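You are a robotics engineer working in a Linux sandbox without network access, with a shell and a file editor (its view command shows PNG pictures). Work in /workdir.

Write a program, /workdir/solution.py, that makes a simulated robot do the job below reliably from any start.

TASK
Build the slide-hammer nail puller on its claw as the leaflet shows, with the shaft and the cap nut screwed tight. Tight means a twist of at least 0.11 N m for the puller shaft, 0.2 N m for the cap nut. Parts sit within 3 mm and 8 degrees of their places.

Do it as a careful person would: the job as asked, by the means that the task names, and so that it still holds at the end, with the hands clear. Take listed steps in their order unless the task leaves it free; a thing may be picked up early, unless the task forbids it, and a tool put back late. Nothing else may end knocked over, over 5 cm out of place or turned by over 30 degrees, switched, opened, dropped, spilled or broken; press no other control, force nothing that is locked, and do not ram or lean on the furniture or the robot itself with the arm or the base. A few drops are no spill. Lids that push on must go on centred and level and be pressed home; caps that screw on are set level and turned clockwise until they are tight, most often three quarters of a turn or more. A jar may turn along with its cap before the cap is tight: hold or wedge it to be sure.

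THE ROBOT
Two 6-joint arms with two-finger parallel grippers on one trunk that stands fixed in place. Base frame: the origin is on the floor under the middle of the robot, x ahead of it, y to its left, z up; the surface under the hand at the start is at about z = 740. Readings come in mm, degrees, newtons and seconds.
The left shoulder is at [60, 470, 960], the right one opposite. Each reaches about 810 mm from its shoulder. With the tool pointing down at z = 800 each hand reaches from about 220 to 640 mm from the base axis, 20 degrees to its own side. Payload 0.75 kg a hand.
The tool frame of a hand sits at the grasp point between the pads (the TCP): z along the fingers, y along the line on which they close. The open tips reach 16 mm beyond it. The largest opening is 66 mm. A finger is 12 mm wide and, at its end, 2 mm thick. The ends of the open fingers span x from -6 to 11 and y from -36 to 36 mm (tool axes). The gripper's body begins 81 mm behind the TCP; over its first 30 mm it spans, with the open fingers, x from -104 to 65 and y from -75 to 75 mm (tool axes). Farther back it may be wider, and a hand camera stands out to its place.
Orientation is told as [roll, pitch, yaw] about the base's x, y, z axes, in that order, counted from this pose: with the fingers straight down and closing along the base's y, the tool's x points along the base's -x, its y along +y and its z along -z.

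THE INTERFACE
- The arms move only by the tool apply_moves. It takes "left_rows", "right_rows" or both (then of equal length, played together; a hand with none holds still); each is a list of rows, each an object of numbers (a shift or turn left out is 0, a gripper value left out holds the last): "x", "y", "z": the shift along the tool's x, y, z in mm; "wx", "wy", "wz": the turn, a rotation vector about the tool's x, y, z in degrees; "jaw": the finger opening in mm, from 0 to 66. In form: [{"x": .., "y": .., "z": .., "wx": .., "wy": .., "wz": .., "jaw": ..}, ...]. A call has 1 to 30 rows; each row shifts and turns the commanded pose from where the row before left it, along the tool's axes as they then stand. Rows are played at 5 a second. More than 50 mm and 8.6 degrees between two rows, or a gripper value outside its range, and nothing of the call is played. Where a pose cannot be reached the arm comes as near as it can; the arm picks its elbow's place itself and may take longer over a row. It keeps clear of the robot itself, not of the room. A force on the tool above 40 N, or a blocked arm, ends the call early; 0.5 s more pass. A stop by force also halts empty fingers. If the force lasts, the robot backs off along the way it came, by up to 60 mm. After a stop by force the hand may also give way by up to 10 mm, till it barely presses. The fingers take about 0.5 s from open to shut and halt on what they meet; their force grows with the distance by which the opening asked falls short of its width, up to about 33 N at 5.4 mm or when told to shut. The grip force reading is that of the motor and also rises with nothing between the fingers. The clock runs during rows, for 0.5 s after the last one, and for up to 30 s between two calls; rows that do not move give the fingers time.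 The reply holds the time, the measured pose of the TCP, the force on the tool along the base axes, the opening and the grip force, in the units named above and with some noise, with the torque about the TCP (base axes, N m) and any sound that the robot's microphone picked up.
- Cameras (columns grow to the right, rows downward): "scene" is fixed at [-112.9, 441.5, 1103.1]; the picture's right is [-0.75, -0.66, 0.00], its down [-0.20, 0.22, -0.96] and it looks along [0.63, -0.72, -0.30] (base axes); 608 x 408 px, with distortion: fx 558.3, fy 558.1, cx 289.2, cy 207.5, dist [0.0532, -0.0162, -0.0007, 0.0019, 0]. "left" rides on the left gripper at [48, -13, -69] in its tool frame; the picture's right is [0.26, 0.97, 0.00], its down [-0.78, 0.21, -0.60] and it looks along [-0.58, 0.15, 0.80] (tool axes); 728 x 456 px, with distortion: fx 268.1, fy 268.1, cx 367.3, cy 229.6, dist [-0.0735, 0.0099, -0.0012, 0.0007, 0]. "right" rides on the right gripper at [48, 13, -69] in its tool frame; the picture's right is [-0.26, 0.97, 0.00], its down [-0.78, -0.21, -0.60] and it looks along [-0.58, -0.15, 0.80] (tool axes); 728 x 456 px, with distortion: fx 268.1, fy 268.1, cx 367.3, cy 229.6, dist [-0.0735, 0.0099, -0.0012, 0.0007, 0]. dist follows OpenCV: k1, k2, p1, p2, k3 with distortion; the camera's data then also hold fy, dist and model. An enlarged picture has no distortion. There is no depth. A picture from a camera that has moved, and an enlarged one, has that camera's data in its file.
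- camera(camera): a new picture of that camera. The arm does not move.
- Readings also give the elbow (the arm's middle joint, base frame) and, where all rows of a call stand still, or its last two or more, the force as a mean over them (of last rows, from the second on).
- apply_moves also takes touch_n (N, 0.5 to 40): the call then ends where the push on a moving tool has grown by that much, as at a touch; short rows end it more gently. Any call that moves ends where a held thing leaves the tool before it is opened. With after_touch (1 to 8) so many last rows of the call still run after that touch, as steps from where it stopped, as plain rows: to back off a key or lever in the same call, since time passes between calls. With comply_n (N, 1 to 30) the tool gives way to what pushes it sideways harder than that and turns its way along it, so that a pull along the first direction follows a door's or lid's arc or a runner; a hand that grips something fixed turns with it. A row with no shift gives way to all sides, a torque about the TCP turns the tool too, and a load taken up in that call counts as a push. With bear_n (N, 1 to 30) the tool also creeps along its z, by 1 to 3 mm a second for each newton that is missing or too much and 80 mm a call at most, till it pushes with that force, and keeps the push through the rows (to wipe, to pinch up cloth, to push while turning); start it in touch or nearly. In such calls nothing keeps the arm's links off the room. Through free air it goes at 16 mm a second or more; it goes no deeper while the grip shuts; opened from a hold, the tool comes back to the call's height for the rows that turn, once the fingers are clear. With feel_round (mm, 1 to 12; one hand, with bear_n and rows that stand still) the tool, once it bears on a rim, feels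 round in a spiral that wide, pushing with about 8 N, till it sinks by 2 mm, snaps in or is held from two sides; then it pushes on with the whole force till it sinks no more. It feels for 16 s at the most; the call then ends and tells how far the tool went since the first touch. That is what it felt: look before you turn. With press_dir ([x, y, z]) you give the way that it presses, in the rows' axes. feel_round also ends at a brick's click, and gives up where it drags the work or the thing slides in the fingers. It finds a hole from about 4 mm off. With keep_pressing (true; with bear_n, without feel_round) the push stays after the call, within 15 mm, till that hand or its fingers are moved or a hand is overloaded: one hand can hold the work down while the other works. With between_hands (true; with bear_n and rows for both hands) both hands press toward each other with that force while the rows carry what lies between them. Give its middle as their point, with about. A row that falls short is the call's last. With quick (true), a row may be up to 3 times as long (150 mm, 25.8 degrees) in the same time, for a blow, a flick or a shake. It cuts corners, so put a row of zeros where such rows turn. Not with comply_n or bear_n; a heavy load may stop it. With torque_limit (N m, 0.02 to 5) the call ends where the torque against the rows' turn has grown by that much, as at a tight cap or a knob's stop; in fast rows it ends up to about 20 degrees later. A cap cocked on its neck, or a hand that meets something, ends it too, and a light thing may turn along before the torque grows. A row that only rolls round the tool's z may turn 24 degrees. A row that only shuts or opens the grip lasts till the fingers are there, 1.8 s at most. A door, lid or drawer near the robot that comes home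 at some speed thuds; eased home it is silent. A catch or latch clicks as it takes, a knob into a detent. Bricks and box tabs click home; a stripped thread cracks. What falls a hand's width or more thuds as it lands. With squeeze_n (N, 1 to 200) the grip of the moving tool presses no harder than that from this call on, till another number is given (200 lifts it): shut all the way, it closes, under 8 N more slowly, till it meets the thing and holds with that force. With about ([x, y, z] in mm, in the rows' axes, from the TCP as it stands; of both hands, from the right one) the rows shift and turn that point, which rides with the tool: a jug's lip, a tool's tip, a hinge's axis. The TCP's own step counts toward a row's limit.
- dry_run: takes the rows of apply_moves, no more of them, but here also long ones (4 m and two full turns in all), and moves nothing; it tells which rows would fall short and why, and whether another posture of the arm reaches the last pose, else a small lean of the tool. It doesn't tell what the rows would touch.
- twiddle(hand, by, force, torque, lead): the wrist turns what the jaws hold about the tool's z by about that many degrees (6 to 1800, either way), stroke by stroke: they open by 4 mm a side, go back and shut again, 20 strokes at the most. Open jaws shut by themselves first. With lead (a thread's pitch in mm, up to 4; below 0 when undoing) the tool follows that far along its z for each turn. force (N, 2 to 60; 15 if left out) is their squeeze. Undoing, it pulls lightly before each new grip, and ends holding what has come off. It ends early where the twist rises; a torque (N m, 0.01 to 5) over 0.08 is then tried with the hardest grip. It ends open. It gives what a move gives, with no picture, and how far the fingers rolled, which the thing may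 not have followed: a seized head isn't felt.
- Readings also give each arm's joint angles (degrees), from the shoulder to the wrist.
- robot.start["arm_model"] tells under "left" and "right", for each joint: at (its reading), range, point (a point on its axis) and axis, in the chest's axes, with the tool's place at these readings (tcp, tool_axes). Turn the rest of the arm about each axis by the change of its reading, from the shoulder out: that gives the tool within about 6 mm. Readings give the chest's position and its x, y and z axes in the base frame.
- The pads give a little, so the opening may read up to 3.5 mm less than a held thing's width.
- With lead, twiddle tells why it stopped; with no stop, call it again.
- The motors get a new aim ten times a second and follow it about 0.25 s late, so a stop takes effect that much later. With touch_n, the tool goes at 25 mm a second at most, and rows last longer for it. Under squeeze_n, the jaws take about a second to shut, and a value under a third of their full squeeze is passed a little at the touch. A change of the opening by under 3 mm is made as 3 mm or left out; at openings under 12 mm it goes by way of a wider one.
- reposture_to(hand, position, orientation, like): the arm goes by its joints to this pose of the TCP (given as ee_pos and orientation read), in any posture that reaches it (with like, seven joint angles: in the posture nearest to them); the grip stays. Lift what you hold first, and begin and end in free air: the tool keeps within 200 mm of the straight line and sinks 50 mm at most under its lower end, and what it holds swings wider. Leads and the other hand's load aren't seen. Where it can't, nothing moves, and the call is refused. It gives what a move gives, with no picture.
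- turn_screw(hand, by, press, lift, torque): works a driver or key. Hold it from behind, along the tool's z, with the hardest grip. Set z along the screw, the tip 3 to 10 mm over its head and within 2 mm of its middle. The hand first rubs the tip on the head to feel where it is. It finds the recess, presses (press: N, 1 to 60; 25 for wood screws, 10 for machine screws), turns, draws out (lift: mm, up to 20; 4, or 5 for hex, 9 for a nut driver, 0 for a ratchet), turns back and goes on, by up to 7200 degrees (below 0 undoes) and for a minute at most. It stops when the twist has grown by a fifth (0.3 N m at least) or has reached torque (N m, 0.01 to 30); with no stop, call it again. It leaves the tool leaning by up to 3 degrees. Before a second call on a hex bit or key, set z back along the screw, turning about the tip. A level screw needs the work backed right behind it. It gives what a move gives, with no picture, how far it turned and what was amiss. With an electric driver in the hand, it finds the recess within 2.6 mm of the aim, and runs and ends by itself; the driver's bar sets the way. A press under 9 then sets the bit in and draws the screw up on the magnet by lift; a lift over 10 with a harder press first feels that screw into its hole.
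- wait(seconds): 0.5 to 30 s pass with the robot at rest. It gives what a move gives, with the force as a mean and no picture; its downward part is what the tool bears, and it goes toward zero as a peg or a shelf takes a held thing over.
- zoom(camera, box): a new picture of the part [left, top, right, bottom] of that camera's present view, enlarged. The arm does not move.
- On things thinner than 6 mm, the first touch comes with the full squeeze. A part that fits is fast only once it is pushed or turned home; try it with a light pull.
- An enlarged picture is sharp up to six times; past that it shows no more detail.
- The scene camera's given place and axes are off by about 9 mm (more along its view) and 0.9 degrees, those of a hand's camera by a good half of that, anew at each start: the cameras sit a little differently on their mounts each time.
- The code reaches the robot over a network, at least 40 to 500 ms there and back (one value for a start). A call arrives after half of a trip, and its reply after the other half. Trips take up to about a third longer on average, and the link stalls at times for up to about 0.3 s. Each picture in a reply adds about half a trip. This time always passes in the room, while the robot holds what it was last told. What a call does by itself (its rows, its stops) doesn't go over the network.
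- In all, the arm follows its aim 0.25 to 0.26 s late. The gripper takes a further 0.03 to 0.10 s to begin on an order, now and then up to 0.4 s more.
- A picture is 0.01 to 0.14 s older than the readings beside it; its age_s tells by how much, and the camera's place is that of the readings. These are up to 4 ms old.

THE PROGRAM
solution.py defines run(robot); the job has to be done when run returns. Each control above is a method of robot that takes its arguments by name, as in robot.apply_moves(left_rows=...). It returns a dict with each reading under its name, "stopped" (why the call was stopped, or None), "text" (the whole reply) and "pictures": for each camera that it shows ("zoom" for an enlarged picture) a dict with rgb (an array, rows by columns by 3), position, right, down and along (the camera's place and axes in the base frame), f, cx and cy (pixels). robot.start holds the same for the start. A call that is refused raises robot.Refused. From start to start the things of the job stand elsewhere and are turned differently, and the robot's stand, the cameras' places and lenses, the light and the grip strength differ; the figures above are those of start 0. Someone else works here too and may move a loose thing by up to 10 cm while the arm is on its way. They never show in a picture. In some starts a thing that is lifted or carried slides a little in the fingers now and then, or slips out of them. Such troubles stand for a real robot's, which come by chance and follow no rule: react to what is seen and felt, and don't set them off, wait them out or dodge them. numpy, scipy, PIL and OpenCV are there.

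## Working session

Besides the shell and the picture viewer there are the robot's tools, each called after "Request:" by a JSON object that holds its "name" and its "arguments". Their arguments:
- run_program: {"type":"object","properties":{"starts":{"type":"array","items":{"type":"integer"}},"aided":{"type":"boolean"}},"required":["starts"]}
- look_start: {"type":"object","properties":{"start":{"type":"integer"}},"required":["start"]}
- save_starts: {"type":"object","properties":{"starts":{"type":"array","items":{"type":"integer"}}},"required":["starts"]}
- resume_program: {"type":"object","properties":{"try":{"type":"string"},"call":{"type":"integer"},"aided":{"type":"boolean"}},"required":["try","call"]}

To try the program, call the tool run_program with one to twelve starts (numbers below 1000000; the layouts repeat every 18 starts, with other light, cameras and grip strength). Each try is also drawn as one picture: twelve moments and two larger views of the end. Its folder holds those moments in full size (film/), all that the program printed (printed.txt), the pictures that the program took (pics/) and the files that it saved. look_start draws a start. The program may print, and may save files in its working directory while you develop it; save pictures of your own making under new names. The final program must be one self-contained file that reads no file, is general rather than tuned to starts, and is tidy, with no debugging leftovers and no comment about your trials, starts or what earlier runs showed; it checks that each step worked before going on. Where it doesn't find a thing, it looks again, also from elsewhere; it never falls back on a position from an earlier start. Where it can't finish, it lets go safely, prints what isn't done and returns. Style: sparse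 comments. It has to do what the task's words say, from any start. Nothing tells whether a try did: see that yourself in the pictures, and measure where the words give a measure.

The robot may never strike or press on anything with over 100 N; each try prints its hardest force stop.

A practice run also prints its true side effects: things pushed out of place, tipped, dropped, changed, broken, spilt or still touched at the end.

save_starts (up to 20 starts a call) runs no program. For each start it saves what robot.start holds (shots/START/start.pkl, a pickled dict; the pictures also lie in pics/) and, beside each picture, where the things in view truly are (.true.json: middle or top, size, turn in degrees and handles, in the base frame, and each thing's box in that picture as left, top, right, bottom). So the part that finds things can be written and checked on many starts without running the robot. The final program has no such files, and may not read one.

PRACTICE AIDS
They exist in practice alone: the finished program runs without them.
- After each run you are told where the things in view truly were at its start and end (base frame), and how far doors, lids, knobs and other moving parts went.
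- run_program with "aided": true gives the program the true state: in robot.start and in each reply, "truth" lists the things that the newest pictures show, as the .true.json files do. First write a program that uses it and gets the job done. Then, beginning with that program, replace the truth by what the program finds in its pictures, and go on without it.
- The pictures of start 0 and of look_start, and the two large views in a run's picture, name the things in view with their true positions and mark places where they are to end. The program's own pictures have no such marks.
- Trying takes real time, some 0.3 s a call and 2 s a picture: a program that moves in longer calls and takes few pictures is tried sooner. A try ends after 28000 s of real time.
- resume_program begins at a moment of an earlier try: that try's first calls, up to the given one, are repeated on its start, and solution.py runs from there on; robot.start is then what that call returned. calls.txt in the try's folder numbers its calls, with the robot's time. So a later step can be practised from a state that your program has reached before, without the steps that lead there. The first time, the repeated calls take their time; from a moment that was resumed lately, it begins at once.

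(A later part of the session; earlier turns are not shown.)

```bash
cd /workdir && cat p/5fit.py p/6bench.py
```

```text
# ---------------------------------------------------------------- fitting turned shapes to edges

def outline(profile, eye):
    """Points, tangents and weights of the edges that an eye sees; all in the shape's own axes."""
    profile = np.array(profile, float)
    step = np.diff(profile, axis=0)
    normal = unit(np.c_[step[:, 1], -step[:, 0]])
    X, T, weight = [], [], []
    for k, (r, z) in enumerate(profile[1:-1]):
        count = int(np.clip(2.4 * r, 16, 40))
        angle = (np.arange(count) + 0.5) * 2 * np.pi / count + k
        out = np.c_[np.cos(angle), np.sin(angle), 0 * angle]
        rim = r * out + z * UP
        facing = sum(1 * (np.sum((n[0] * out + n[1] * UP) * (eye - rim), 1) > 0) for n in normal[k:k + 2])
        hollow = normal[k] @ step[k + 1] > 0
        X.append(rim)
        T.append(np.cross(UP, out))
        weight.append(np.array([0, 0 if hollow else 1, 0.4])[facing])
    for (r, z), (dr, dz) in zip(profile, step):
        if dz > 2 and norm(eye[:2]) > r + 10:
            t = np.linspace(0, 1, int(np.clip(dz / 1.5, 4, 24)) + 2)[1:-1, None]
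            for side in (-1, 1):
                angle = np.arctan2(eye[1], eye[0]) + side * np.arccos(r / norm(eye[:2]))
                out = np.array([np.cos(angle), np.sin(angle), 0])
                X.append((r + dr * t) * out + (z + dz * t) * UP)
                T.append(0 * t + unit(dr * out + dz * UP))
                weight.append(np.full(len(t), 1.5))
    X, T, weight = map(np.concatenate, (X, T, weight))
    return X[weight > 0], T[weight > 0], weight[weight > 0]


def fit(profile, views, origin, axis=UP, shift=(4, 4, 4), lean=(0, 0), hidden=None):
    """Searches the pose in which a turned shape lies best on the pictures' edges.

    Returns its origin, its axis and the share of its outline that was found.
    """
    origin, own = np.array(origin, float), frame(axis)
    span = np.r_[shift, np.multiply(lean, DEG)] + 1e-6
    pivot = np.mean(np.array(profile)[:, 1]) * UP
    rng = np.random.default_rng(0)

    def posed(u):
        R = own @ turn(np.r_[(u * span)[3:], 0])
        return origin + own @ ((u * span)[:3] + pivot) - R @ pivot, R

    def scores(u, trials, blur):
        p, R = posed(u)
        total, weights = np.zeros(len(trials)), 1e-9
        for v in views:
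            X, T, weight = outline(profile, (v.p - p) @ R)
            uv = v.project(p + X @ R.T)
            keep = v.shows(uv) & ~(hidden(v, p + X @ R.T) if hidden else np.zeros(len(X), bool))
            if keep.any():
                X, T, weight, uv = X[keep], T[keep], weight[keep], uv[keep]
                J = [(v.project(a + X @ A.T) - uv) * 20 for a, A in map(posed, u + 0.05 * np.eye(5))]
                t = unit(v.project(p + (X + 0.05 * T) @ R.T) - uv)
                field = v.edges(blur * v.focal[0] / norm(p + R @ pivot - v.p))
                z = v.sample(uv.astype(np.float32) + np.tensordot(np.float32(trials - u), np.float32(J), 1), field)
                contrast = np.sqrt(np.maximum(z[..., 0] * (t[:, 1] ** 2 - t[:, 0] ** 2) - z[..., 1] * 2 * t.prod(1), 0))
                total += contrast / (contrast + 18) @ weight
                weights += weight.sum()
        return total / weights

    best = np.zeros(5)
    trials = rng.uniform(-1, 1, (6000 // max(1, len(views) // 2), 5))
    coarse = max(0.4, 0.14 * np.median(shift))
    for blur in np.maximum(coarse * np.array([1, 1, .6, .4, .25, .1, .1]), 0.2):
        value = scores(best, trials, blur) - 0.006 * np.sum(trials ** 2, 1)
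        elite = trials[np.argsort(-value)[:25]]
        best = elite[0]
        trials = elite[rng.integers(0, 10, 900)] + rng.normal(size=(900, 5)) * (0.5 * elite.std(0) + 0.01)
        trials = np.r_[elite, np.clip(trials, -1.2, 1.2)]
    best = elite[:12].mean(0)
    p, R = posed(best)
    return p, R[:, 2], scores(best, best[None], 0.25)[0]


# ---------------------------------------------------------------- the parts and the bench

class Part:
    """A turned part. Its origin is the middle of its lower face; colour is counted from the bench's wood."""

    def __init__(self, name, width, height, bore=0, colour=(0, 0, 0), profile=None, squeeze=200, heavy=False):
        self.name, self.radius, self.height, self.bore, self.colour = name, width / 2, height, bore / 2, np.array(colour)
        r, b = self.radius, self.bore
        self.profile = profile or [(b, 2), (b, 1), (b + 1, 0), (r - .8, 0), (r, .8), (r, height - .8), (r - .8, height),
                                   (b + 1, height), (b, height - 1), (b, height - 2)]
        self.steps = [(r, 0, height)]
        self.squeeze, self.heavy = squeeze, heavy
        self.origin, self.axis, self.near, self.misses = None, UP, None, []
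        self.spot = self.hold = None  # while held: its origin in the tool's axes, and those axes in its own

    def at(self, height):
        return self.origin + self.axis * height

    def middle(self):
        return self.at(self.height / 2)

    def upright(self):
        return abs(self.axis[2]) > 0.7

    def shell(self):
        """Points on the held part, in the tool's axes."""
        around = rot(2, np.arange(8) * np.pi / 4)[..., 0]
        points = [r * around + z * UP for r, a, b in self.steps for z in np.linspace(a, b, 2 + int(b - a) // 40)]
        return self.spot + np.concatenate(points) @ self.hold

    def distance(self, along, across):
        """From the surface, negative inside, for points given in the part's own axes."""
        gaps = [(across - r, abs(along - (a + b) / 2) - (b - a) / 2) for r, a, b in self.steps]
        return np.min([np.where((u > 0) & (v > 0), np.hypot(u, v), np.maximum(u, v)) for u, v in gaps], 0)

    def gap(self, X):
        along = (X - self.origin) @ self.axis
        return self.distance(along, np.sqrt(np.maximum(np.sum((X - self.origin) ** 2, -1) - along ** 2, 0)))


ROD = [(6, 23), (6, 145), (4, 145), (4, 220), (3.8, 220), (3.8, 230), (3, 231), (0, 231)]
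STUD = [(10, -10), (10, 0), (3.8, 0), (3.8, 11), (3, 12), (0, 12)]
HEX, SHOULDER, CLAW_TOP, PITCH = 22., 145., TABLE + 30, 1.25


def kit():
    """The parts in the leaflet's order."""
    ferrule, grip = (26, 9, 9, (-.26, .09, -.69)), (28, 19, 9, (-.45, .19, .04))
    shaft = Part('puller shaft', 18, 231, 0, (0, -.12, .2), [(0, 0), (9.2, 0), (9.2, HEX), (6, HEX)] + ROD[1:])
    shaft.steps = [(9.2, 0, HEX), (6, 0, SHOULDER), (4, 0, shaft.height)]
    cap = Part('cap nut', 28, 20, 0, (-.44, -.14, .28), [(0, 0), (14, 0), (14, 13), (10.8, 18), (0, 20)])
    shaft.thread, cap.thread = 5., 7.  # how far they go down as they are screwed on
    return [shaft,
            Part('anvil ring', 30, 9, 13, (.25, -.13, .21)),
            Part('rubber buffer', 26, 10, 13, (-.82, -.12, .23), squeeze=9),
            Part('sliding weight', 38, 58, 13, (-.18, .66, .18), heavy=True),
            Part('stop collar', 34, 12, 9, (-.17, -.5, .62)),
            Part('brass ferrule', *ferrule), Part('leather grip', *grip),
            Part('white spacer', 28, 8, 9, (.54, -.16, .24)),
            Part('leather grip', *grip), Part('brass ferrule', *ferrule), cap]


CELL = 2.
GRID = np.dstack(np.meshgrid(np.arange(120, 800, CELL), np.arange(-600, 600, CELL), indexing='ij'))


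def level(z, step=1):
    xy = GRID[::step, ::step]
    return np.dstack([xy, np.full(xy.shape[:2], z)])


def tint(view):
    """Brightness, redness and blueness per pixel, counted from those of the bench's wood."""
    c = np.log(cv2.GaussianBlur(view.rgb.astype(np.float32), (0, 0), 0.7) + 8)
    c = np.dstack([c.mean(2), c[..., 0] - c[..., 1], c[..., 2] - c[..., 1]])
    uv = view.project(level(TABLE, 3))
    bench = view.sample(uv[view.shows(uv)], c)
    warm = bench[(bench[:, 1] > 0) & (bench[:, 1] < 0.5) & (bench[:, 2] < -0.12)]
    return c - (np.median(warm[warm[:, 0] > np.percentile(warm[:, 0], 93) - 0.7], 0) if len(warm) > 20 else 0)


def laid_out(views, z):
    """The pictures' tints, laid out on the level z; NaN where a picture does not show it."""
    X, layers = level(z), []
    for v in views:
        if not hasattr(v, 'tint'):
            v.tint = tint(v).astype(np.float32)
        uv = v.project(X)
        good = v.shows(uv) & (unit(v.p - X)[..., 2] > 0.5)
        layers.append(np.where(good[..., None], v.sample(uv, v.tint), np.nan))
    return np.array(layers)


def top_view(views, z):
    layers = np.sort(laid_out(views, z), 0)
    count = np.isfinite(layers).sum(0, keepdims=True)
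    return sum(np.take_along_axis(layers, k, 0)[0] for k in (np.maximum(count - 1, 0) // 2, count // 2)) / 2


def likeness(image, colour):
    spread = np.r_[0.45, 0.06 + 0.25 * abs(colour[1:])]
    return np.nan_to_num(np.exp(-0.5 * np.sum(((image - colour) / spread) ** 2, -1))).astype(np.float32)


def peaks(score, count, floor):
    found = np.argwhere((score == ndimage.maximum_filter(score, 11)) & (score > floor))
    return [tuple(at) for at in found[np.argsort(-score[tuple(found.T)])[:count]]]


def best_views(views, point, count=5):
    seeing = [v for v in views if v.shows(v.project(point + 14 * np.r_[np.eye(3), -np.eye(3)])).all()]
    return sorted(seeing, key=lambda v: norm(v.p - point) / v.focal[0] / max(unit(v.p - point)[2], 0.1) ** 0.5)[:count]


def find_upright(parts, views, floor=0.5, avoid=(), rise=1):
    """Places of standing parts by colour and outline: a list of (part, origin)."""
    d = norm(np.dstack(np.mgrid[-14:15, -14:15]) * CELL, axis=2)
    images, spots = {}, []
    for part in {p.name: p for p in parts}.values():
        z = 10 * round(part.height / 10)
        if z not in images:
            images[z] = top_view(views, TABLE + z)
        face, around = (d > part.bore + 1) & (d < part.radius - 1), (d > part.radius + 3) & (d < part.radius + 11)
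        score = cv2.filter2D(likeness(images[z], part.colour), -1, face / face.sum() - around / around.sum())
        for at in peaks(score, 4, 0.12):
            guess = np.r_[GRID[at], TABLE]
            seeing = best_views(views, guess + part.height * UP)
            if seeing and all(norm(guess[:2] - p[:2]) > gap for p, gap in avoid):
                origin, _, share = fit(part.profile, seeing, guess, shift=(6, 6, rise))
                if share > floor:
                    spots.append((part.name, origin, share + 0.15 * score[at]))
    say('spots', [(n[:7], o[:2].round().tolist(), round(float(s), 2)) for n, o, s in spots])  #dbg
    places = [next(i for i, other in enumerate(spots) if norm(other[1] - spot[1]) < 15) for spot in spots]
    worth, which = np.zeros((len(parts), len(spots))), {}
    for (name, origin, value), place in zip(spots, places):
        for i, part in enumerate(parts):
            if part.name == name and value > worth[i, place]:
                worth[i, place], which[i, place] = value, origin
    return [(parts[i], which[i, j]) for i, j in zip(*linear_sum_assignment(-worth)) if worth[i, j] > 0]


def blobs(part, views, free):
    """Places on the free bench that show a patch of the part's colour."""
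    like = likeness(top_view(views, TABLE + part.radius), part.colour)
    patch, around = (cv2.GaussianBlur(like, (0, 0), k * part.radius / CELL) for k in (0.45, 1.5))
    return [np.r_[GRID[at], TABLE] for at in peaks((patch - around) * free, 5, 0.07)]


def find_resting(part, views, place):
    """Tries all ways in which a part can rest near the place: upright, on its side or its head, flat or propped up."""
    sides = rot(2, np.arange(0, 180 if part.bore else 360, 30) * DEG)[..., 0]
    options = []
    for axis, propped in itertools.product([UP, *sides] + [-UP] * (not part.bore), (0, 1)):
        rise, lean = 1 + 6 * propped, 20 * propped
        middle = place + (5 * propped + (part.height / 2 if axis[2] else part.radius)) * UP
        spans = ((9, 9, rise), (lean, lean)) if axis[2] else ((9, rise, 9), (lean, 17))
        origin, axis, share = fit(part.profile, views, middle - axis * part.height / 2, axis, *spans)
        options.append((share - 0.05 * propped, origin, axis))
    say('resting', [round(float(o[0]), 2) for o in options])  #dbg
    return max(options, key=lambda option: option[0])


def match_lying(part, like, middle, angle, span):
    """Shifts and turns the silhouette of a lying part to where it covers its colour best."""
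    along, across = np.mgrid[-6.5:part.height + 7:1 + part.height // 100, -part.radius - 6:part.radius + 6.1]
    gap = part.distance(along, abs(across))
    flat = np.c_[along[gap < 6] - part.height / 2, across[gap < 6]]
    inside = np.clip(0.5 - gap[gap < 6], 0, 1)
    weight = inside / inside.sum() - (1 - inside) / (1 - inside).sum()
    rng = np.random.default_rng(0)
    for scale in 0.6 ** np.arange(6):
        trials = np.r_[np.zeros((1, 3)), rng.uniform(-1, 1, (200, 3)) * span * scale]
        middles, angles = middle + trials[:, :2] @ rot(2, -angle)[:2, :2], angle + trials[:, 2] * DEG
        cells = (middles[:, None] + flat @ rot(2, -angles)[:, :2, :2] - GRID[0, 0]) / CELL
        score = ndimage.map_coordinates(like, np.moveaxis(cells, 2, 0), order=1) @ weight
        middle, angle = middles[score.argmax()], angles[score.argmax()]
    return score.max(), middle, angle


def find_lying(part, views, heights, free=1):
    """Poses of a part on its side with its axis at one of the heights, as (score, origin, axis), best first."""
    offsets = np.dstack(np.mgrid[-60:61, -60:61]) * CELL
    width = 5 if part.height > 100 else part.radius - 3
    options = []
    for z in heights:
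        layers, angles, score = laid_out(views, z), np.arange(0, 180, 6) * DEG, []
        like = likeness(layers, part.colour).sum(0) / np.maximum(np.isfinite(layers[..., 0]).sum(0), min(3, len(views)))
        for angle in angles:
            along, across = np.moveaxis(offsets @ rot(2, angle)[:2, :2], 2, 0)
            bars = [1. * ((abs(along) < part.height / 2) & (abs(across - c) < width)) for c in (0, 2 * width + 8, -2 * width - 8)]
            middle, one, other = (cv2.filter2D(like, -1, bar / bar.sum()) for bar in bars)
            score.append(middle - np.maximum(one, other))
        for at in peaks(np.max(score, 0) * free, 2, 0.1):
            for back in (0, np.pi):
                span = 4 + part.height / 12, 4, min(25, 900 / part.height)
                value, middle, angle = match_lying(part, like, GRID[at], angles[np.argmax(score, 0)[at]] + back, span)
                axis = rot(2, angle)[:, 0]
                options.append((value, np.r_[middle, z] - axis * part.height / 2, axis))
    say('lying', [(round(float(s), 2), o.round().tolist(), round(heading(a))) for s, o, a in options])  #dbg
    return sorted(options, key=lambda option: -option[0])


def find_plate(views):
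    """Middle, size and turn of the blue plate that holds the claw."""
    blue = ndimage.binary_fill_holes(ndimage.binary_opening(top_view(views, TABLE + 8)[..., 2] > 0.16, iterations=2))
    labels, count = ndimage.label(blue)
    boxes = [cv2.minAreaRect(GRID[labels == k + 1].astype(np.float32)) for k in range(count)]
    box = min(boxes, key=lambda b: norm(np.sort(b[1]) - [90, 110]), default=None)
    if box is None or norm(np.sort(box[1]) - [90, 110]) > 25:
        raise Trouble('the plate of the claw is not seen')
    return box


def carve(views, features):
    """Heights, on every third grid line, of all that no picture sees the bench's wood through."""
    heights = np.full(level(0, 3).shape[:2], TABLE)
    woods = [cv2.erode(v.free * ((norm(v.tint[..., 1:], axis=2) < 0.11) & (v.tint[..., 0] > -0.65)), np.ones((2, 2)))
             for v in views]
    for z in TABLE + np.arange(4, 190, 10):
        solid = sum(v.sample(v.project(level(z, 3)), wood) for v, wood in zip(views, woods)) == 0
        heights[solid & (heights >= z - 15)] = z + 6
    near_edge = np.argmax((heights == TABLE).mean(1) > 0.4)
    heights[:near_edge + 3] = TABLE
    heights[GRID[::3, 0, 0] < TRUNK_FRONT] = TRUNK_TOP
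    tall, count = ndimage.label(heights > TABLE + 185)
    owner = ndimage.map_coordinates(tall, ((features[:, :2] - GRID[0, 0]) / (3 * CELL)).T, order=0, mode='nearest')
    for k in range(1, count + 1):
        heights[tall == k] = TABLE + 290
        X = features[(owner == k) & (features[:, 2] > TABLE + 15)]
        if len(X) > 40:  # a printed board that leans is drawn in by the plane of its features
            middle = np.median(X, 0)
            plane = least_squares(lambda u: (X - middle) @ [u[0], u[1], -1] + u[2], np.zeros(3), loss='soft_l1')
            if np.mean(abs(plane.fun) < 6) > 0.7:
                board = (GRID[::3, ::3][tall == k] - middle[:2]) @ plane.x[:2] + plane.x[2] + middle[2]
                heights[tall == k] = np.clip(board + 15, TABLE + 15, TABLE + 290)
    return heights
```

```bash
cd /workdir && cat p/7room.py p/dev.py
```

```text
# ---------------------------------------------------------------- keeping clear

def hand_points(jaw):
    """Points on the hand, in its tool axes."""
    fingers = [(16, -1.3, 8.7, 2), (2, -6, 13, 9), (-12, -11, 21, 17), (-28, -18, 30, 26), (-45, -25, 38, 36), (-60, -25, 38, 36)]
    points = [(x, side * (jaw / 2 + y), z) for z, a, b, thick in fingers for side in (-1, 1)
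              for x in np.linspace(a, b, 2 + int(b - a) // 25) for y in np.linspace(0, thick, 2 + thick // 25)]
    for box in [(np.linspace(-43, 43, 7), np.linspace(-75, 75, 11), [-74]), ([-43, 43], np.linspace(-75, 75, 6), [-110]),
                (np.linspace(-98, -56, 4), [-25, 0, 25], [-95]), ([-104], [-25, 0, 25], [-115, -140, -165]),
                ([48], [-25, 0, 25], [-69]), ([70], [-30, -10, 10, 30], [-85, -110])]:
        points += itertools.product(*box)
    return np.array(points, float)


def arm_balls(arm, q):
    """Middles and radii of balls that cover the arm behind the hand."""
    p, R, wrist, elbow = arm.links(q)
    balls = [wrist + R[..., 2] * d for d in (70, 35)] + [wrist + (elbow - wrist) * t for t in np.linspace(0, 1, 8)]
    return np.stack(balls, -2), np.r_[45, 45, np.full(8, 42)]


class Room:
    """What the arms have to keep clear of: a height map, the turned things and each other."""

    def __init__(self, arms, heights, things):
        self.arms, self.heights, self.things, self.field = arms, heights, things, None

    def cut(self, cells, height):
        self.heights[cells] = np.minimum(self.heights[cells], height)
        self.field = None

    def lower_than(self, height, size):
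        """Where on the bench's grid nothing is as high as this."""
        return cv2.resize(1. * (ndimage.maximum_filter(self.heights, size) < TABLE + height), GRID.shape[1::-1])

    def gap(self, X, spare=None):
        """Distances from the things; those in spare count as so much farther away."""
        if self.field is None:
            solid = TABLE + 3 * CELL * np.arange(70) < self.heights[..., None]
            self.field = ndimage.distance_transform_edt(~solid, 3 * CELL).astype(np.float32) - 1.5 * CELL
        cells = (X - np.r_[GRID[0, 0], TABLE]) / (3 * CELL)
        gap = ndimage.map_coordinates(self.field, np.moveaxis(cells, -1, 0), order=1, mode='nearest')
        for thing in self.things:
            if thing.origin is not None:
                near = norm(X - thing.middle(), axis=-1) < thing.height / 2 + 100
                gap[near] = np.minimum(gap[near], thing.gap(X[near]) + (spare or {}).get(thing, 0))
        return gap

    def other(self, arm):
        return self.arms[arm is self.arms[0]]

    def clearance(self, arm, q, jaw, spare=None, close=False):
        """The least gap at each pose. Close to the work, the fingertips may come right down to the bench."""
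        points = hand_points(jaw)
        if arm.load and not close:
            points = np.r_[points, arm.load.shell()]
        p, R = arm.links(q)[:2]
        balls, radii = arm_balls(arm, q)
        X = np.concatenate([p[..., None, :] + points @ inv(R), balls], -2)
        radii = np.r_[np.zeros(len(points)), radii]
        floor = X[..., 2] - TABLE
        if close:
            floor = np.where(floor > 0.3 + 0.1 * np.r_[16 - points[:, 2], radii[len(points):] * 11], np.inf, 0)
        gap = np.minimum(self.gap(X, spare), floor)
        other = self.other(arm)
        p, R = other.pose()
        balls, sizes = arm_balls(other, other.q)
        for ball, size in zip(np.r_[p - np.outer([10, 45, 105], R[:, 2]), balls], np.r_[45, 72, 115, sizes]):
            if other not in (spare or {}) and norm(X[..., ::8, :] - ball, axis=-1).min() < size + 150:
                gap = np.minimum(gap, norm(X - ball, axis=-1) - size - 15)
        return (gap - radii).min(-1)

    def route(self, arm, goal, jaw):
        """A short joint path to the goal that keeps well clear of all, and the gaps along it."""
        nodes = [arm.goal, goal]
        for q in nodes[:2]:
            p, R = arm.links(q)[:2]
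            back = unit((arm.shoulder - p) * [1, 1, 0])
            side = np.cross(UP, back)
            outs = 0, 110 * back, 70 * side, -70 * side, -90 * R[:, 2]
            shifts = [up * UP + out for up in (0, 50, 140, 290) for out in outs][1:]
            ends = arm.solve(p + shifts, R, np.sign(q[4]))
            nodes += list(ends[arm.usable(ends) & (abs(ends - q).max(1) < 2)]) + [np.r_[q[0], HOME[1:]]]
        nodes = np.array(nodes)
        spare = self.clearance(arm, nodes, jaw)
        nodes = nodes[(spare > 12) | (np.arange(len(nodes)) < 2)]
        cost, known = norm((nodes[:, None] - nodes) * REACH, axis=2) + 40, {}
        while True:
            onward, stops = dijkstra(cost, indices=1, return_predecessors=True)[1], [0]
            while stops[-1] != 1:
                stops.append(onward[stops[-1]])
            legs = list(zip(stops, stops[1:]))
            if all(leg in known for leg in legs):
                break
            for a, b in set(legs) - set(known):
                q = joint_line(nodes[a], nodes[b])
                gap = self.clearance(arm, q, jaw)
                known[a, b], known[b, a] = (q, gap), (q[::-1], gap[::-1])
                risk = (np.maximum(28 - gap, 0) / 7) ** 2 + 30 * np.maximum(6 - gap, 0) ** 2
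                cost[a, b] = cost[b, a] = cost[a, b] * (1 + risk.mean())
        path, gaps = (np.concatenate(column) for column in zip(*(known[leg] for leg in legs)))
        if gaps.min() < 15: say('ROUTE', arm.name, gaps.min(), spare[:2], len(legs), len(known) // 2)  #dbg
        if gaps.min() < min(4, spare[:2].min() - 3):
            raise Trouble(f'no clear way for the {arm.name} arm')
        return path, gaps

    def travel(self, arm, goal, jaw=None):
        for top_speed in np.array([1, 0.5, 0.3, 0.2]) * (0.25 if arm.load and arm.load.heavy else 1):
            if abs(arm.q - goal).max() < 3 * DEG and jaw in (None, arm.jaw):
                return
            path, gaps = self.route(arm, goal, jaw or arm.jaw)
            speed = np.minimum(np.maximum(ndimage.minimum_filter(gaps, 5) / 32, 0.3), top_speed)
            if not arm.sweep(path, speed, jaw) and abs(arm.q - goal).max() < 12 * DEG:
                return
            say('OFF', arm.name, (arm.q - goal) / DEG, goal / DEG, [k for k in arm.reply if ' ' in k][2:-2])  #dbg
            arm.goal = arm.q
        raise Trouble(f'the {arm.name} arm does not get to its place')

    def look(self, arm, point, cost, elevation, distances=(240, 290, 340), jaw=None):
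        """Turns the arm's camera on the point, along the azimuth of least cost that it can take."""
        az, el, far = np.array(list(itertools.product(range(0, 360, 10), elevation + np.array([0, 9, 18]), distances))).T
        ray = (rot(2, az * DEG) @ rot(1, el * DEG))[..., 0]
        R = tool(az + 10 * arm.side, 72 - el)
        q = arm.solve(point - far[:, None] * ray - R @ arm.mount[:3], R)
        costs = np.where(arm.usable(q), cost(az) + 0.7 * el + far / 15 + 4 * norm(q - arm.q, axis=1), np.inf)
        for i in np.argsort(costs)[:min(150, np.isfinite(costs).sum())]:
            sight = point - np.arange(40, far[i], 8)[:, None] * ray[i]
            if self.clearance(arm, q[i], jaw or arm.jaw) > 25 and self.gap(sight).min() > 9:
                self.travel(arm, q[i], jaw)
                return az[i]
        raise Trouble(f'the {arm.name} camera gets no clear view')


class Way:
    """A straight way, along an axis through base, for a spot that rides with the tool.

    The hand swings round the axis as it goes, which keeps its soft joints from sticking.
    """

    def __init__(self, arm, spot, hold, base, axis, marks, swings):
        self.arm, self.spot, self.hold, self.base, self.axis = arm, spot, hold, base, axis
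        self.marks, self.swings = marks, np.array(swings, float)
        self.azimuth, self.bend, self.score, self.height, self.offset = 0., 1, -np.inf, marks[-1], np.zeros(3)

    def joints(self, height, azimuth=None):
        azimuth = self.azimuth + np.interp(height, self.marks, self.swings) if azimuth is None else azimuth
        R = frame(self.axis) @ rot(2, azimuth * DEG) @ self.hold
        return self.arm.solve(self.base + self.offset + np.multiply.outer(height, self.axis) - R @ self.spot, R, self.bend)

    def plan(self, room, azimuths, jaw, spare, cost, margin=7):
        """Takes the azimuth, swing and wrist bend with the most room and the easiest posture."""
        heights = np.unique(np.r_[self.marks, np.arange(self.marks[0], self.marks[-1], 25)])
        best = self.azimuth, self.swings, self.bend
        for swings, self.bend in itertools.product((self.swings, -self.swings), (1, -1)):
            q = self.joints(heights, azimuths[:, None] + np.interp(heights, self.marks, swings))
            good = self.arm.usable(q).all(1) & (abs(np.diff(q, axis=1)).max((1, 2)) < 1)
            if good.any():
                gap, q = room.clearance(self.arm, q[good], jaw, spare, close=True).min(1), abs(q[good]) / DEG
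                ease = np.minimum(q[..., 4].min(1), 30) / 4 + np.minimum(q[..., 2].min(1), 55) / 5 - q[..., 3].max(1) / 30
                score = np.where(gap > margin, np.minimum(gap, 18) + ease - cost(azimuths[good] + swings[-2]), -np.inf)
                if score.max() > self.score:
                    self.score, best = score.max(), (azimuths[good][score.argmax()], swings, self.bend)
        (self.azimuth, self.swings, self.bend), self.jaw = best, jaw
        return self

    def reached(self):
        p, R = self.arm.pose()
        return p + R @ self.spot - self.base

    def miss(self):
        return self.reached() - self.height * self.axis

    def bearing(self):
        return self.azimuth + np.interp(self.height, self.marks, self.swings)

    def twist(self):
        """The torque about the axis that holds back a clockwise turn."""
        lever = (self.arm.pose()[0] - self.base) / 1000
        return (self.arm.get('wrist_torque') + np.cross(lever, self.arm.get('wrist_force'))) @ self.axis

    def go(self, height, step=4., steer=0.6, level=0., give=np.inf):
        """Moves in steps, steering out part of the miss sideways and lengthways. False if held up by more than give."""
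        for h in np.linspace(self.height, height, int(abs(height - self.height) / step + 0.75) + 1)[1:]:
            path = self.joints(np.linspace(self.height, h, 2 + int(abs(h - self.height) / 10 + 0.7))[1:])
            if not np.isfinite(path).all():
                raise Trouble(f'the {self.arm.name} arm is out of reach')
            stopped = self.arm.follow(path, hold=0)
            lag = self.reached() @ self.axis - h
            say('  way', round(h, 1), self.reached() - h * self.axis, self.offset, self.arm.get('wrist_force'), self.arm.get('opening'))  #dbg
            self.height = h + lag if stopped else h
            if stopped or lag > give:
                return False
            self.offset = self.offset - steer * (self.reached() - (h + lag) * self.axis) - level * lag * self.axis
        return True

    def begin(self, room, jaw=None):
        self.height = self.marks[-1]
        room.travel(self.arm, self.joints(self.height), jaw)

    def sidle(self, room, azimuth, jaw):
        """Brings the open fingers to the way's present height from the side."""
        self.offset = 12 * UP - 55 * rot(2, azimuth * DEG)[:, 0]
        room.travel(self.arm, self.joints(self.height, azimuth), jaw)
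        self.arm.slide(-self.offset)
        self.offset = np.zeros(3)

    def stroke(self, room, jaw, spare, bent=14, through=None):
        """The longest run of azimuths, clockwise, that the hand can orbit at its present height."""
        azimuths = (heading(self.base - self.arm.shoulder) if through is None else through) + np.arange(130, -131, -5.)
        q = self.joints(np.full(len(azimuths), self.height), azimuths)
        good = self.arm.usable(q, bent)
        good[1:] &= abs(np.diff(q, axis=0)).max(1) < 0.7
        if good.any():
            good[good] = room.clearance(self.arm, q[good], jaw, spare, close=True) > 8
        good[26] |= through is not None
        runs = ndimage.label(good)[0]
        run = runs[26] if through is not None else np.bincount(runs, good).argmax()
        azimuths = azimuths[good & (runs == run)]
        return azimuths[abs(azimuths - np.median(azimuths)) <= 70] if len(azimuths) else azimuths

    def rehearse(self, marks):
        """Orbits with open fingers. Gives, at each mark, the offset that keeps the hand on its circle and the arm's friction."""
        offsets, frictions = [], []
        for start, end in zip(marks, marks[1:]):
            self.orbit(start, end)
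            offsets.append(self.offset - self.miss())
            frictions.append(self.twist())
            self.offset = self.offset - 0.5 * self.miss()
        return ndimage.uniform_filter1d(offsets, 3, 0), ndimage.median_filter(frictions, 3, mode='mirror')

    def orbit(self, start, end, sink=0.):
        t = np.linspace(0, 1, int(abs(end - start) / 8) + 2)[1:]
        path, self.height = self.joints(self.height - sink * t, start + (end - start) * t), self.height - sink
        if not np.isfinite(path).all() or self.arm.follow(path, hold=0):
            raise Trouble(f'the {self.arm.name} hand was stopped while turning')


import pickle, traceback, builtins
np.set_printoptions(precision=1, suppress=True, linewidth=220)
MOVES = []; SHOTS = []; JOB = []
def say(*words):
    with open('log.txt', 'a') as f: builtins.print(int(max(a.reply['time'] for a in JOB[0].arms)) if JOB else '', *[round(float(w), 2) if isinstance(w, float) else w for w in words], file=f)
def keep(name, x):
    with open(name + '.pkl', 'wb') as f: pickle.dump(x, f)
def true_of(arm, names):
    return [(t['name'][:9], t['centre'], t.get('yaw'), t.get('tilt'), t.get('foot_top_z')) for t in arm.reply.get('truth', []) if t['name'] in names and (t['name'] not in ('brass ferrule', 'leather grip') or norm(np.array(t['centre']) - arm.pose()[0]) < 70)]
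def note(tag, arm, part):
    say(tag, part.name, arm.name, 'F', arm.get('wrist_force'), 'T', arm.reply[arm.name + '_wrist_torque'], 'o', arm.get('opening'), arm.reply.get('heard', ''), true_of(arm, [part.name]))
def shot(tag, arm, part, views, origin, axis, share, extra=None):
    if 'truth' in arm.robot.start: arm.reply = arm.robot.wait(seconds=0.5)
    guess = arm.held() if arm.load else (part.origin, part.axis)
    say(tag, len(SHOTS), part.name, 'share', share, 'moved', None if guess[0] is None else origin - guess[0], 'lean', (axis - guess[1]) / DEG, *(['post', extra[3], extra[1] - extra[4]] if extra else []))
    d = dict(tag=tag, part=JOB[0].parts.index(part), arm=arm.name, pose=arm.pose(), opening=arm.get('opening'), guess=guess, fit=(origin, axis, share), extra=extra, truth=arm.reply.get('truth'),
             views=[dict(png=cv2.imencode('.png', v.rgb)[1], focal=v.focal, centre=v.centre, dist=v.dist, p=v.p, R=v.R, arm=v.arm.name, free=cv2.imencode('.png', v.free)[1]) for v in views])
    keep(f'shot{len(SHOTS):02d}', d); SHOTS.append(1)
print = lambda *w: say('PRINT', *w)
def hook(arm): pass
CALLS = [0]
class Counted:
    def __init__(self, robot): self.inner, self.start, self.Refused = robot, robot.start, robot.Refused
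    def __getattr__(self, name):
        def call(**kw):
            r = getattr(self.inner, name)(**kw); CALLS[0] += 1
            return r
        return call
class Saver(pickle.Pickler):
    def persistent_id(self, o): return 'robot' if isinstance(o, Counted) else o.__name__ if isinstance(o, type) and o in (Job, Arm, Room, Part, Way, View) else None
def checkpoint(job, tag):
    import io, zlib, copyreg
    f = io.BytesIO(); field, job.room.field = job.room.field, None
    old = [(a.reply, a.lens.rgb) for a in job.arms]
    for a in job.arms: a.reply = {k: v for k, v in a.reply.items() if k not in ('pictures', 'truth', 'text')}; a.lens.rgb = None
    Saver(f, 4).dump(job); job.room.field = field
    for a, o in zip(job.arms, old): a.reply, a.lens.rgb = o
    open(f'state{CALLS[0]}.z', 'wb').write(zlib.compress(f.getvalue())); say('STATE', CALLS[0], tag)
def restore(robot, text):
    import io, zlib, base64
    u = pickle.Unpickler(io.BytesIO(zlib.decompress(base64.b64decode(text)))); u.persistent_load = lambda k: robot if k == 'robot' else globals()[k]
    return u.load()
_persist = Job.persist
def persist(self, step, part):
    if step != self.set_out: checkpoint(self, part.name)
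    return _persist(self, step, part)
Job.persist = persist
STATE = None
def rest_of(job):
    for part in job.parts[len(job.built):]:
        job.persist(job.add_ring if part.bore else job.add_screwed, part)
        part.origin, part.axis = job.post(part).at(job.seat(part)), job.post(part).axis
        job.built.append(part)
    job.finish()
def after(job): pass
def run(robot):
    robot = Counted(robot)
    JOB.append(restore(robot, STATE) if STATE else Job(robot))
    try: (rest_of if STATE else Job.run)(JOB[0]); after(JOB[0])
    except Exception: say(traceback.format_exc())
    if 'truth' in robot.start:
        names = {p.name for p in JOB[0].parts}
        T = robot.camera(camera='scene')['truth']; S = robot.start['truth']
        say('FINAL', [(t['name'][:4], *[int(c) for c in t['centre']], t.get('tilt')) for t in sorted(T, key=lambda t: t['centre'][2]) if t['name'] in names], 'claw', [t['centre'] for t in S + T if t['name'].endswith('claw')])
    say('END')
```

```bash
cd /workdir && sed -n 1,330p p/8job.py
```

```text
# ---------------------------------------------------------------- the job

SURVEY = [(260, 350, 1010, 60, 50, 60), (500, 310, 1000, 50, 40, -60), (500, 340, 1020, 100, 50, 60),
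          (510, 140, 990, 30, 20, 0), (410, 30, 990, -30, 40, -60), (280, 60, 980, 30, -10, 0),
          (400, 80, 990, 10, 10, 0), (290, 20, 990, 10, 50, 60), (420, 300, 990, 0, 5, 0),
          (270, 300, 990, 0, -10, 0), (270, 310, 1030, 20, 40, -60)]
PAD = np.array([3.7, 0, 7])
AROUND = np.arange(0., 360, 8)

# How to turn a part: where and how wide the fingers hold it, the tilts and least wrist bends to choose from,
# the stroke that is enough, the degrees between readings, and the twist or the spread of the fingers that means tight.
Hold = namedtuple('Hold', 'along width tilts bents stroke step twist spread')
BY_ROD = Hold(100, 11.5, (55, 65, 75, 85), (14,), 140, 24, 0.08, np.inf)
BY_HEXAGON = Hold(15, 17.5, (50, 55, 60, 64, 68), (14, 7), 70, 5, 0.22, 0.8)
BY_CAP = Hold(7, 27, (48, 54, 60, 90), (14,), 140, 14, 0.32, np.inf)
STRAIN = 0.16  # a twist that, lasting through part of three strokes, tells that the fingers slip on a tight part


def across(azimuth, shunned, weight=50):
    """A cost that is low across the azimuth, and high along the shunned one."""
    return lambda az: weight * (np.cos((az - azimuth) * DEG) ** 2 + 4 * (np.cos((az - shunned) * DEG) > 0.55))


def ends(part, origin, axis):
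    """A pose, and for a ring on its side the same pose counted from its other end."""
    return [(origin, axis)] + [(origin + part.height * axis, -axis)] * bool(part.bore and abs(axis[2]) < 0.7)


class Job:
    def __init__(self, robot):
        self.robot, self.arms = robot, [Arm(robot, 'left'), Arm(robot, 'right')]
        self.parts, self.built = kit(), []
        self.shaft, self.cap = self.parts[0], self.parts[-1]
        self.stud, self.rest = Part('stud', 20, 12, profile=STUD), Part('rest', 30, 112)
        self.stud.steps = [(10, -20, 0), (4, 0, 12)]
        self.room, self.last_pick, self.stroke_ends = None, None, []

    def nearest(self, point):
        return min(self.arms, key=lambda arm: norm(arm.shoulder - point))

    def post(self, part):
        return self.stud if part is self.shaft else self.shaft

    def seat(self, part):
        """Where the part belongs, counted along its post."""
        if part is self.shaft:
            return 0.
        wide = part.bore > 5
        below = self.parts[1:self.parts.index(part)]
        return (HEX if wide else SHOULDER) + sum(p.height for p in below if (p.bore > 5) == wide)

    def height(self, part):
        """How high the part is on its post; infinite if it is not on it."""
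        post = self.post(part)
        on = part.origin is not None and part.upright() and norm(np.cross(part.origin - post.origin, post.axis)) < 8
        return (part.origin - post.origin) @ post.axis if on else np.inf

    def seated(self, part):
        return self.height(part) < self.seat(part) + 2.5

    # ------------------------------------------------------------ finding things

    def photograph(self, shift):
        for arm in self.arms:
            arm.sweep(joint_line(arm.goal, HOME), jaw=66)
        views = []
        for arm in self.arms:
            own = []
            for x, y, z, azimuth, tilt, roll in SURVEY:
                q = arm.solve(np.array([x, y * arm.side, z]) + shift, tool(-azimuth * arm.side, tilt, -roll * arm.side))
                if not arm.sweep(joint_line(arm.goal, q), hold=2):
                    own.append(View(self.robot.camera(camera=arm.name)['pictures'][arm.name]))
                    own[-1].q = arm.q
                    arm.note_mount(own[-1])
            arm.sweep(joint_line(arm.goal, HOME))
            arm.free = mask_fingers(own)
            for view in own:
                view.free = arm.free
                views.append(arm.adopt(view, view.q))
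        return views

    def map_bench(self, views):
        features = calibrate(self.arms, views)
        found = find_upright(self.parts[1:], views, rise=4)
        if len(found) < 5:
            raise Trouble('too few of the parts are seen')
        level_bench(self.arms, views, np.array([origin for _, origin in found]))
        box = find_plate(views)
        guess = np.r_[box[0], CLAW_TOP]
        self.stud.origin, _, share = fit(STUD, best_views(views, guess), guess, shift=(9, 9, 1))
        if share < 0.35:
            raise Trouble('the stud of the claw is not seen')
        self.room = Room(self.arms, carve(views, features), self.parts + [self.stud, self.rest])
        corner = abs((GRID[::3, ::3] - box[0]) @ rot(2, box[2] * DEG)[:2, :2])
        self.room.cut(np.all(corner < np.array(box[1]) / 2 + 10, -1), TABLE + 18)
        for part, origin in find_upright(self.parts[1:], views, rise=0):
            part.origin = origin
        self.find_shaft(views, 0.3)

    def survey(self):
        """Calibrates the arms and finds the claw, the parts and all that is in the way."""
        views = []
        for shift in (0, 0, 0), (-25, 0, 20), (10, 0, -15):
            views += self.photograph(shift)
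            try:
                self.map_bench(views)
                break
            except Trouble as trouble:
                print(f'Looking again: {trouble}.')
        else:
            raise GiveUp('the claw and the parts were not found')
        for part in sorted(self.parts, key=lambda p: p.origin is None):
            if part.origin is None:
                part.near = self.stud.origin + [-80, -60, 0]
                self.search(part)
            self.room.cut(part.gap(level(TABLE + 6, 3)) < 16 + 0.3 * part.height * part.upright(), TABLE)
        if self.shaft.origin[2] > TABLE + 14:
            self.rest.origin, self.rest.axis = self.shaft.at(31) - 8 * UP, self.shaft.axis
            self.room.cut(self.rest.gap(level(TABLE + 6, 3)) < 16, TABLE)

    def find_shaft(self, views, floor):
        lying = find_lying(self.shaft, views, (TABLE + 20, TABLE + 8), self.room.lower_than(60, 11))
        if lying and lying[0][0] > floor:
            _, self.shaft.origin, self.shaft.axis = lying[0]

    def pictures(self, point, elevation, reach=None, swing=0):
        """Pictures of a point from up to three sides, enlarged if a reach is given."""
        arm, views = self.nearest(point), []
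        self.room.travel(self.room.other(arm), HOME)
        sides = heading(point - arm.shoulder) + swing + np.array([-70, 0, 70])
        for azimuth in sides[::1 if wrap((arm.facing() - sides[1]) * DEG) < 0 else -1]:
            with contextlib.suppress(Trouble):
                self.room.look(arm, point, lambda az: abs(wrap((az - azimuth) * DEG)) / DEG, elevation, jaw=66)
                views.append(arm.zoom(point, reach) if reach else arm.picture())
                if not reach:
                    views[-1].free = arm.free
        return views

    def search(self, part):
        """Looks for a part on its post if it was last near there, then round that place, then over all the bench."""
        post, near = self.post(part), part.near if part.origin is None else part.middle()
        if post.origin is not None and post.upright() and norm((near - post.origin)[:2]) < 45:
            if self.find_on_post(part):
                return
        part.origin, part.near = None, near
        others = [np.array([x, y, TABLE]) for x in (300, 530) for y in (-390, -160, 70, 300)]
        tried = [(p.middle(), p.radius + min(part.radius, part.height / 2) - 5)
                 for p in self.parts + [self.stud] if p.origin is not None and p.upright()]
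        for swing, elevation in (0, 48), (35, 62):
            for place in [np.r_[near[:2], TABLE]] + sorted(others, key=lambda p: norm(p - near)):
                views = self.pictures(place, elevation, swing=swing)
                shot('search', self.nearest(place), part, views, place, UP, 0)  #dbg
                if len(views) > 1:
                    self.identify(part, views, tried)
                if part.origin is not None:
                    return
            tried = [(spot, gap) for spot, gap in tried if spot[2] > TABLE]
        raise GiveUp(f'the {part.name} is nowhere to be seen')

    def identify(self, part, views, tried):
        """Takes a close look at the likeliest spots in the pictures."""
        if part is self.shaft:
            self.find_shaft(views, 0.25)
            if part.origin is not None:
                part.origin, part.axis, share = fit(part.profile, views, part.origin, part.axis, (5, 8, 8), (4, 2))
                shot('lying', views[0].arm, part, views, part.origin, part.axis, share)  #dbg
                part.origin = part.origin if share > 0.3 else None
            return
        standing = [origin * [1, 1, 0] + TABLE * UP for _, origin in find_upright([part], views, avoid=tried, rise=0)]
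        looks = 0
        for spot in standing + blobs(part, views, self.room.lower_than(45, 1)):
            if looks < 3 and all(norm((spot - place)[:2]) > gap for place, gap in tried):
                looks += 1
                tried.append((spot, 12))
                close = self.pictures(spot + part.radius * UP, 40, 20 + np.hypot(part.radius, part.height / 2))
                share, origin, axis = find_resting(part, close, spot)
                shot('resting', self.nearest(spot), part, close, origin, axis, share)  #dbg
                if share > 0.45 and len(close) > 1:
                    part.origin, part.axis = origin, axis
                    return

    def sighted(self, part, views, height, span, hidden=None):
        """Whether the pictures show the part, rather than the bare post, about so high. Notes its place if so."""
        post, r = self.post(part), 6 if height < SHOULDER - 5 else 4
        origin, axis, share = fit(part.profile, views, post.at(height), post.axis, (3, 3, span), hidden=hidden)
        bare = STUD if post is self.stud else [(r, height), (r, min(height + part.height, post.height))]
        foot = origin - (origin - post.origin) @ post.axis * post.axis
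        rival = fit(bare, views, foot, post.axis, (2.5, 2.5, 0), hidden=hidden)[2]
        shot('seated', views[0].arm, part, views, origin, axis, share)  #dbg
        say('sighted', part.name, share, rival, (origin - post.origin) @ post.axis - self.seat(part))  #dbg
        if share > max(0.35, rival):
            part.origin, part.axis = origin, axis
        return share > max(0.35, rival)

    def find_on_post(self, part):
        post = self.post(part)
        part.origin, part.axis = post.at(self.seat(part)), post.axis
        for height in [self.seat(part) + 3] + [SHOULDER] * (part.bore > 5):
            size = min(part.height, 60) / 2
            views = self.pictures(post.at(height + size), 12, 22 + max(size, part.radius))
            if views and self.sighted(part, views, height, 6):
                return True
        part.origin, part.near = None, post.origin
        return False

    def check_seat(self, arm, part):
        """Looks from where the hand is, and if that leaves a doubt, from all sides."""
        post, size = self.post(part), min(part.height, 60) / 2
        views = [arm.zoom(post.at(self.seat(part) + size), 17 + max(size, part.radius))]
        if not (self.sighted(part, views, self.seat(part) + 1, 3.5, arm.hides) and self.seated(part)):
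            if not (self.find_on_post(part) and self.seated(part)):
                raise Trouble(f'the {part.name} is not down in its place')

    def confirm(self, arm, part):
        """Checks and refines the part's place from close above it."""
        if part is self.shaft:
            views = [arm.picture()]
            like = likeness(laid_out(views, part.middle()[2] + 2)[0], part.colour)
            share, middle, angle = match_lying(part, like, part.middle()[:2], heading(part.axis) * DEG, (3, 6, 2))
            axis = rot(2, angle - heading(part.axis) * DEG) @ part.axis
            origin = np.r_[middle, part.middle()[2]] - axis * part.height / 2
        else:
            views = [arm.zoom(part.middle(), part.radius + 14)]
            spans = ((6, 6, 0.5), (0, 0)) if part.upright() else ((6, 0.5, 6), (0, 6))
            origin, axis, share = fit(part.profile, views, part.origin, part.axis, *spans, arm.hides)
        shot('confirm', arm, part, views, origin, axis, share)  #dbg
        if share < (0.15 if part is self.shaft else 0.4):
            raise Trouble(f'the {part.name} is no longer where it was')
        part.origin, part.axis = origin, axis

    # ------------------------------------------------------------ planning

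    def opening(self, part, margin=7):
        return 2 * part.radius + 6 + 2 * min(margin, 7)

    def spare(self):
        return {**dict.fromkeys(self.built + [self.stud], 99), self.shaft: 5}

    def grip_way(self, arm, part, tilt, origin, axis, margin=7):
        """The best way down to a part in this pose, with the fingers at this tilt to its axis.

        Only the shaft is given the part of the margin that is over 7.
        """
        standing = np.sign(axis[2]) * (abs(axis[2]) > 0.7)
        pad = np.array([3.7, 0, 11 if part.height < 15 or part is self.shaft and origin[2] < TABLE + 14 else 8])
        lowest = 1.5 + 5 * np.sin(tilt * DEG) + (16 - pad[2]) * abs(np.cos(tilt * DEG))
        along = 82 if part is self.shaft else max(0.53 * part.height, lowest * abs(standing))
        hover = 28 + (part.height - along if standing else 12 + part.radius)
        along = part.height - along if standing < 0 else along
        stance = frame(standing * UP) if standing else frame(axis) @ rot(2, -90 * DEG)
        swing = 12 if standing else 6
        way = Way(arm, pad, stance @ tool(0, tilt), origin + along * axis, UP, [0, 27, hover], [0, swing, swing])
        way.pose, way.stance, way.along = (origin, axis), stance, along
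        way.grasp = pad - along * tool(0, tilt)[2], tool(0, tilt)
        spare = {self.shaft: min(7 - margin, 0), part: 99, self.room.other(arm): 99, self.rest: 99 * (part is self.shaft)}

        def missed(azimuths):
            return 10 * np.sum(np.cos(np.subtract.outer(azimuths, part.misses) * DEG) > 0.9, -1)
        return way.plan(self.room, AROUND if standing else np.zeros(1), self.opening(part, margin), spare, missed, min(margin, 7))

    def mount_way(self, arm, part, spot, hold, spare=()):
        """The best way down over the stud or the shaft for a part that is held like this."""
        post = self.post(part)
        top = post.height
        if part.bore > 5:
            marks, swings = [self.seat(part), SHOULDER - 6, SHOULDER + 20, top - 4, top + 32], [0, 0, 11, 11, 26]
        else:
            marks, swings = [np.clip(self.seat(part), 4, top - 8), top - 4, top + 32], [0, 0, 15]
        way = Way(arm, spot, hold, post.origin, post.axis, marks, swings)
        sight = heading(post.origin - self.room.other(arm).shoulder)
        spare = {**self.spare(), **dict.fromkeys(spare, 99)}
        return way.plan(self.room, AROUND, self.opening(part), spare, across(sight, sight, 10))

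    def direct_grip(self, part, origin, axis, margin):
        """The best grip from which the same hand can also mount the part, or None."""
        if part is self.shaft:
            tilts = 75, 62
        elif axis[2] < 0.7:
            tilts = 52, 60, 70, 82
        else:
            tilts = (50,) if part.bore > 5 else (48, 38, 26)
        options = []
        for arm, tilt, pose in itertools.product(self.arms, tilts, ends(part, origin, axis)):
            way = self.grip_way(arm, part, tilt, *pose, margin)
            if way.score > -np.inf:
                score = way.score + self.mount_way(arm, part, *way.grasp, [part, self.room.other(arm)]).score
                options.append((score - norm(self.stud.origin - arm.shoulder) / 30, way))
        score, way = max(options, key=lambda option: option[0], default=(-np.inf, None))
        return way if score > -np.inf else None

    def handy(self, part, origin, axis):
        """Whether the part could be taken from there with room to spare once its turn has come."""
        earlier = [(p, p.origin, p.axis) for p in self.parts[:self.parts.index(part)]]
        for p, _, _ in earlier:
            p.origin, p.axis = self.stud.origin if p is self.shaft else None, UP
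        way = self.direct_grip(part, origin, axis, 17)
        for p, *pose in earlier:
            p.origin, p.axis = pose
        return way is not None

    def free_poses(self, part):
        """Poses on the open bench, the handiest first. A part that has fallen over may also be laid on its side."""
        X = level(TABLE + 12, 12).reshape(-1, 3)
        X = X[(X[:, 0] > self.stud.origin[0] - 180) & (norm(X - self.stud.origin, axis=1) < 300)]
        gap = self.room.gap(X)
        order = np.argsort(norm(X - self.nearest(self.stud.origin).shoulder, axis=1) / 15 + abs(X[:, 1]) / 15 - np.minimum(gap, 75))
        places = X[order][gap[order] > 38] - 12 * UP
        if part is not self.shaft:
            yield from ((place, UP) for place in places[:30])
        if part.axis[2] < 0.7:
            for place, axis in itertools.product(places[:30:3], rot(2, np.arange(8) * np.pi / 4)[..., 0]):
                origin = place + part.radius * UP - axis * part.height / 2
                if self.room.gap(origin + np.linspace(0, part.height, 9)[:, None] * axis, {part: 99}).min() > 25:
                    yield origin, axis

    def relay_ways(self, part, margin):
        """A grip, and a way to a free place from which the part can be taken for mounting; or None."""
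        tilts = (10, 20, 30, 40, 48, 55) if part.axis[2] > 0.7 else (140, 144) if part.upright() else (50, 55, 70, 90, 115)
        grips = [(self.grip_way(arm, part, tilt, *pose, margin), tilt)
                 for arm in self.arms for tilt in tilts for pose in ends(part, part.origin, part.axis)]
        grips = sorted((g for g in grips if g[0].score > -np.inf), key=lambda g: -g[0].score)
        for pose in self.free_poses(part) if grips else ():
            pairs = ((way, self.grip_way(way.arm, part, tilt, *pose)) for way, tilt in grips)
            pair = next((pair for pair in pairs if pair[1].score > -np.inf), None)
            if pair and self.handy(part, *pose):
                return pair
        return None
```

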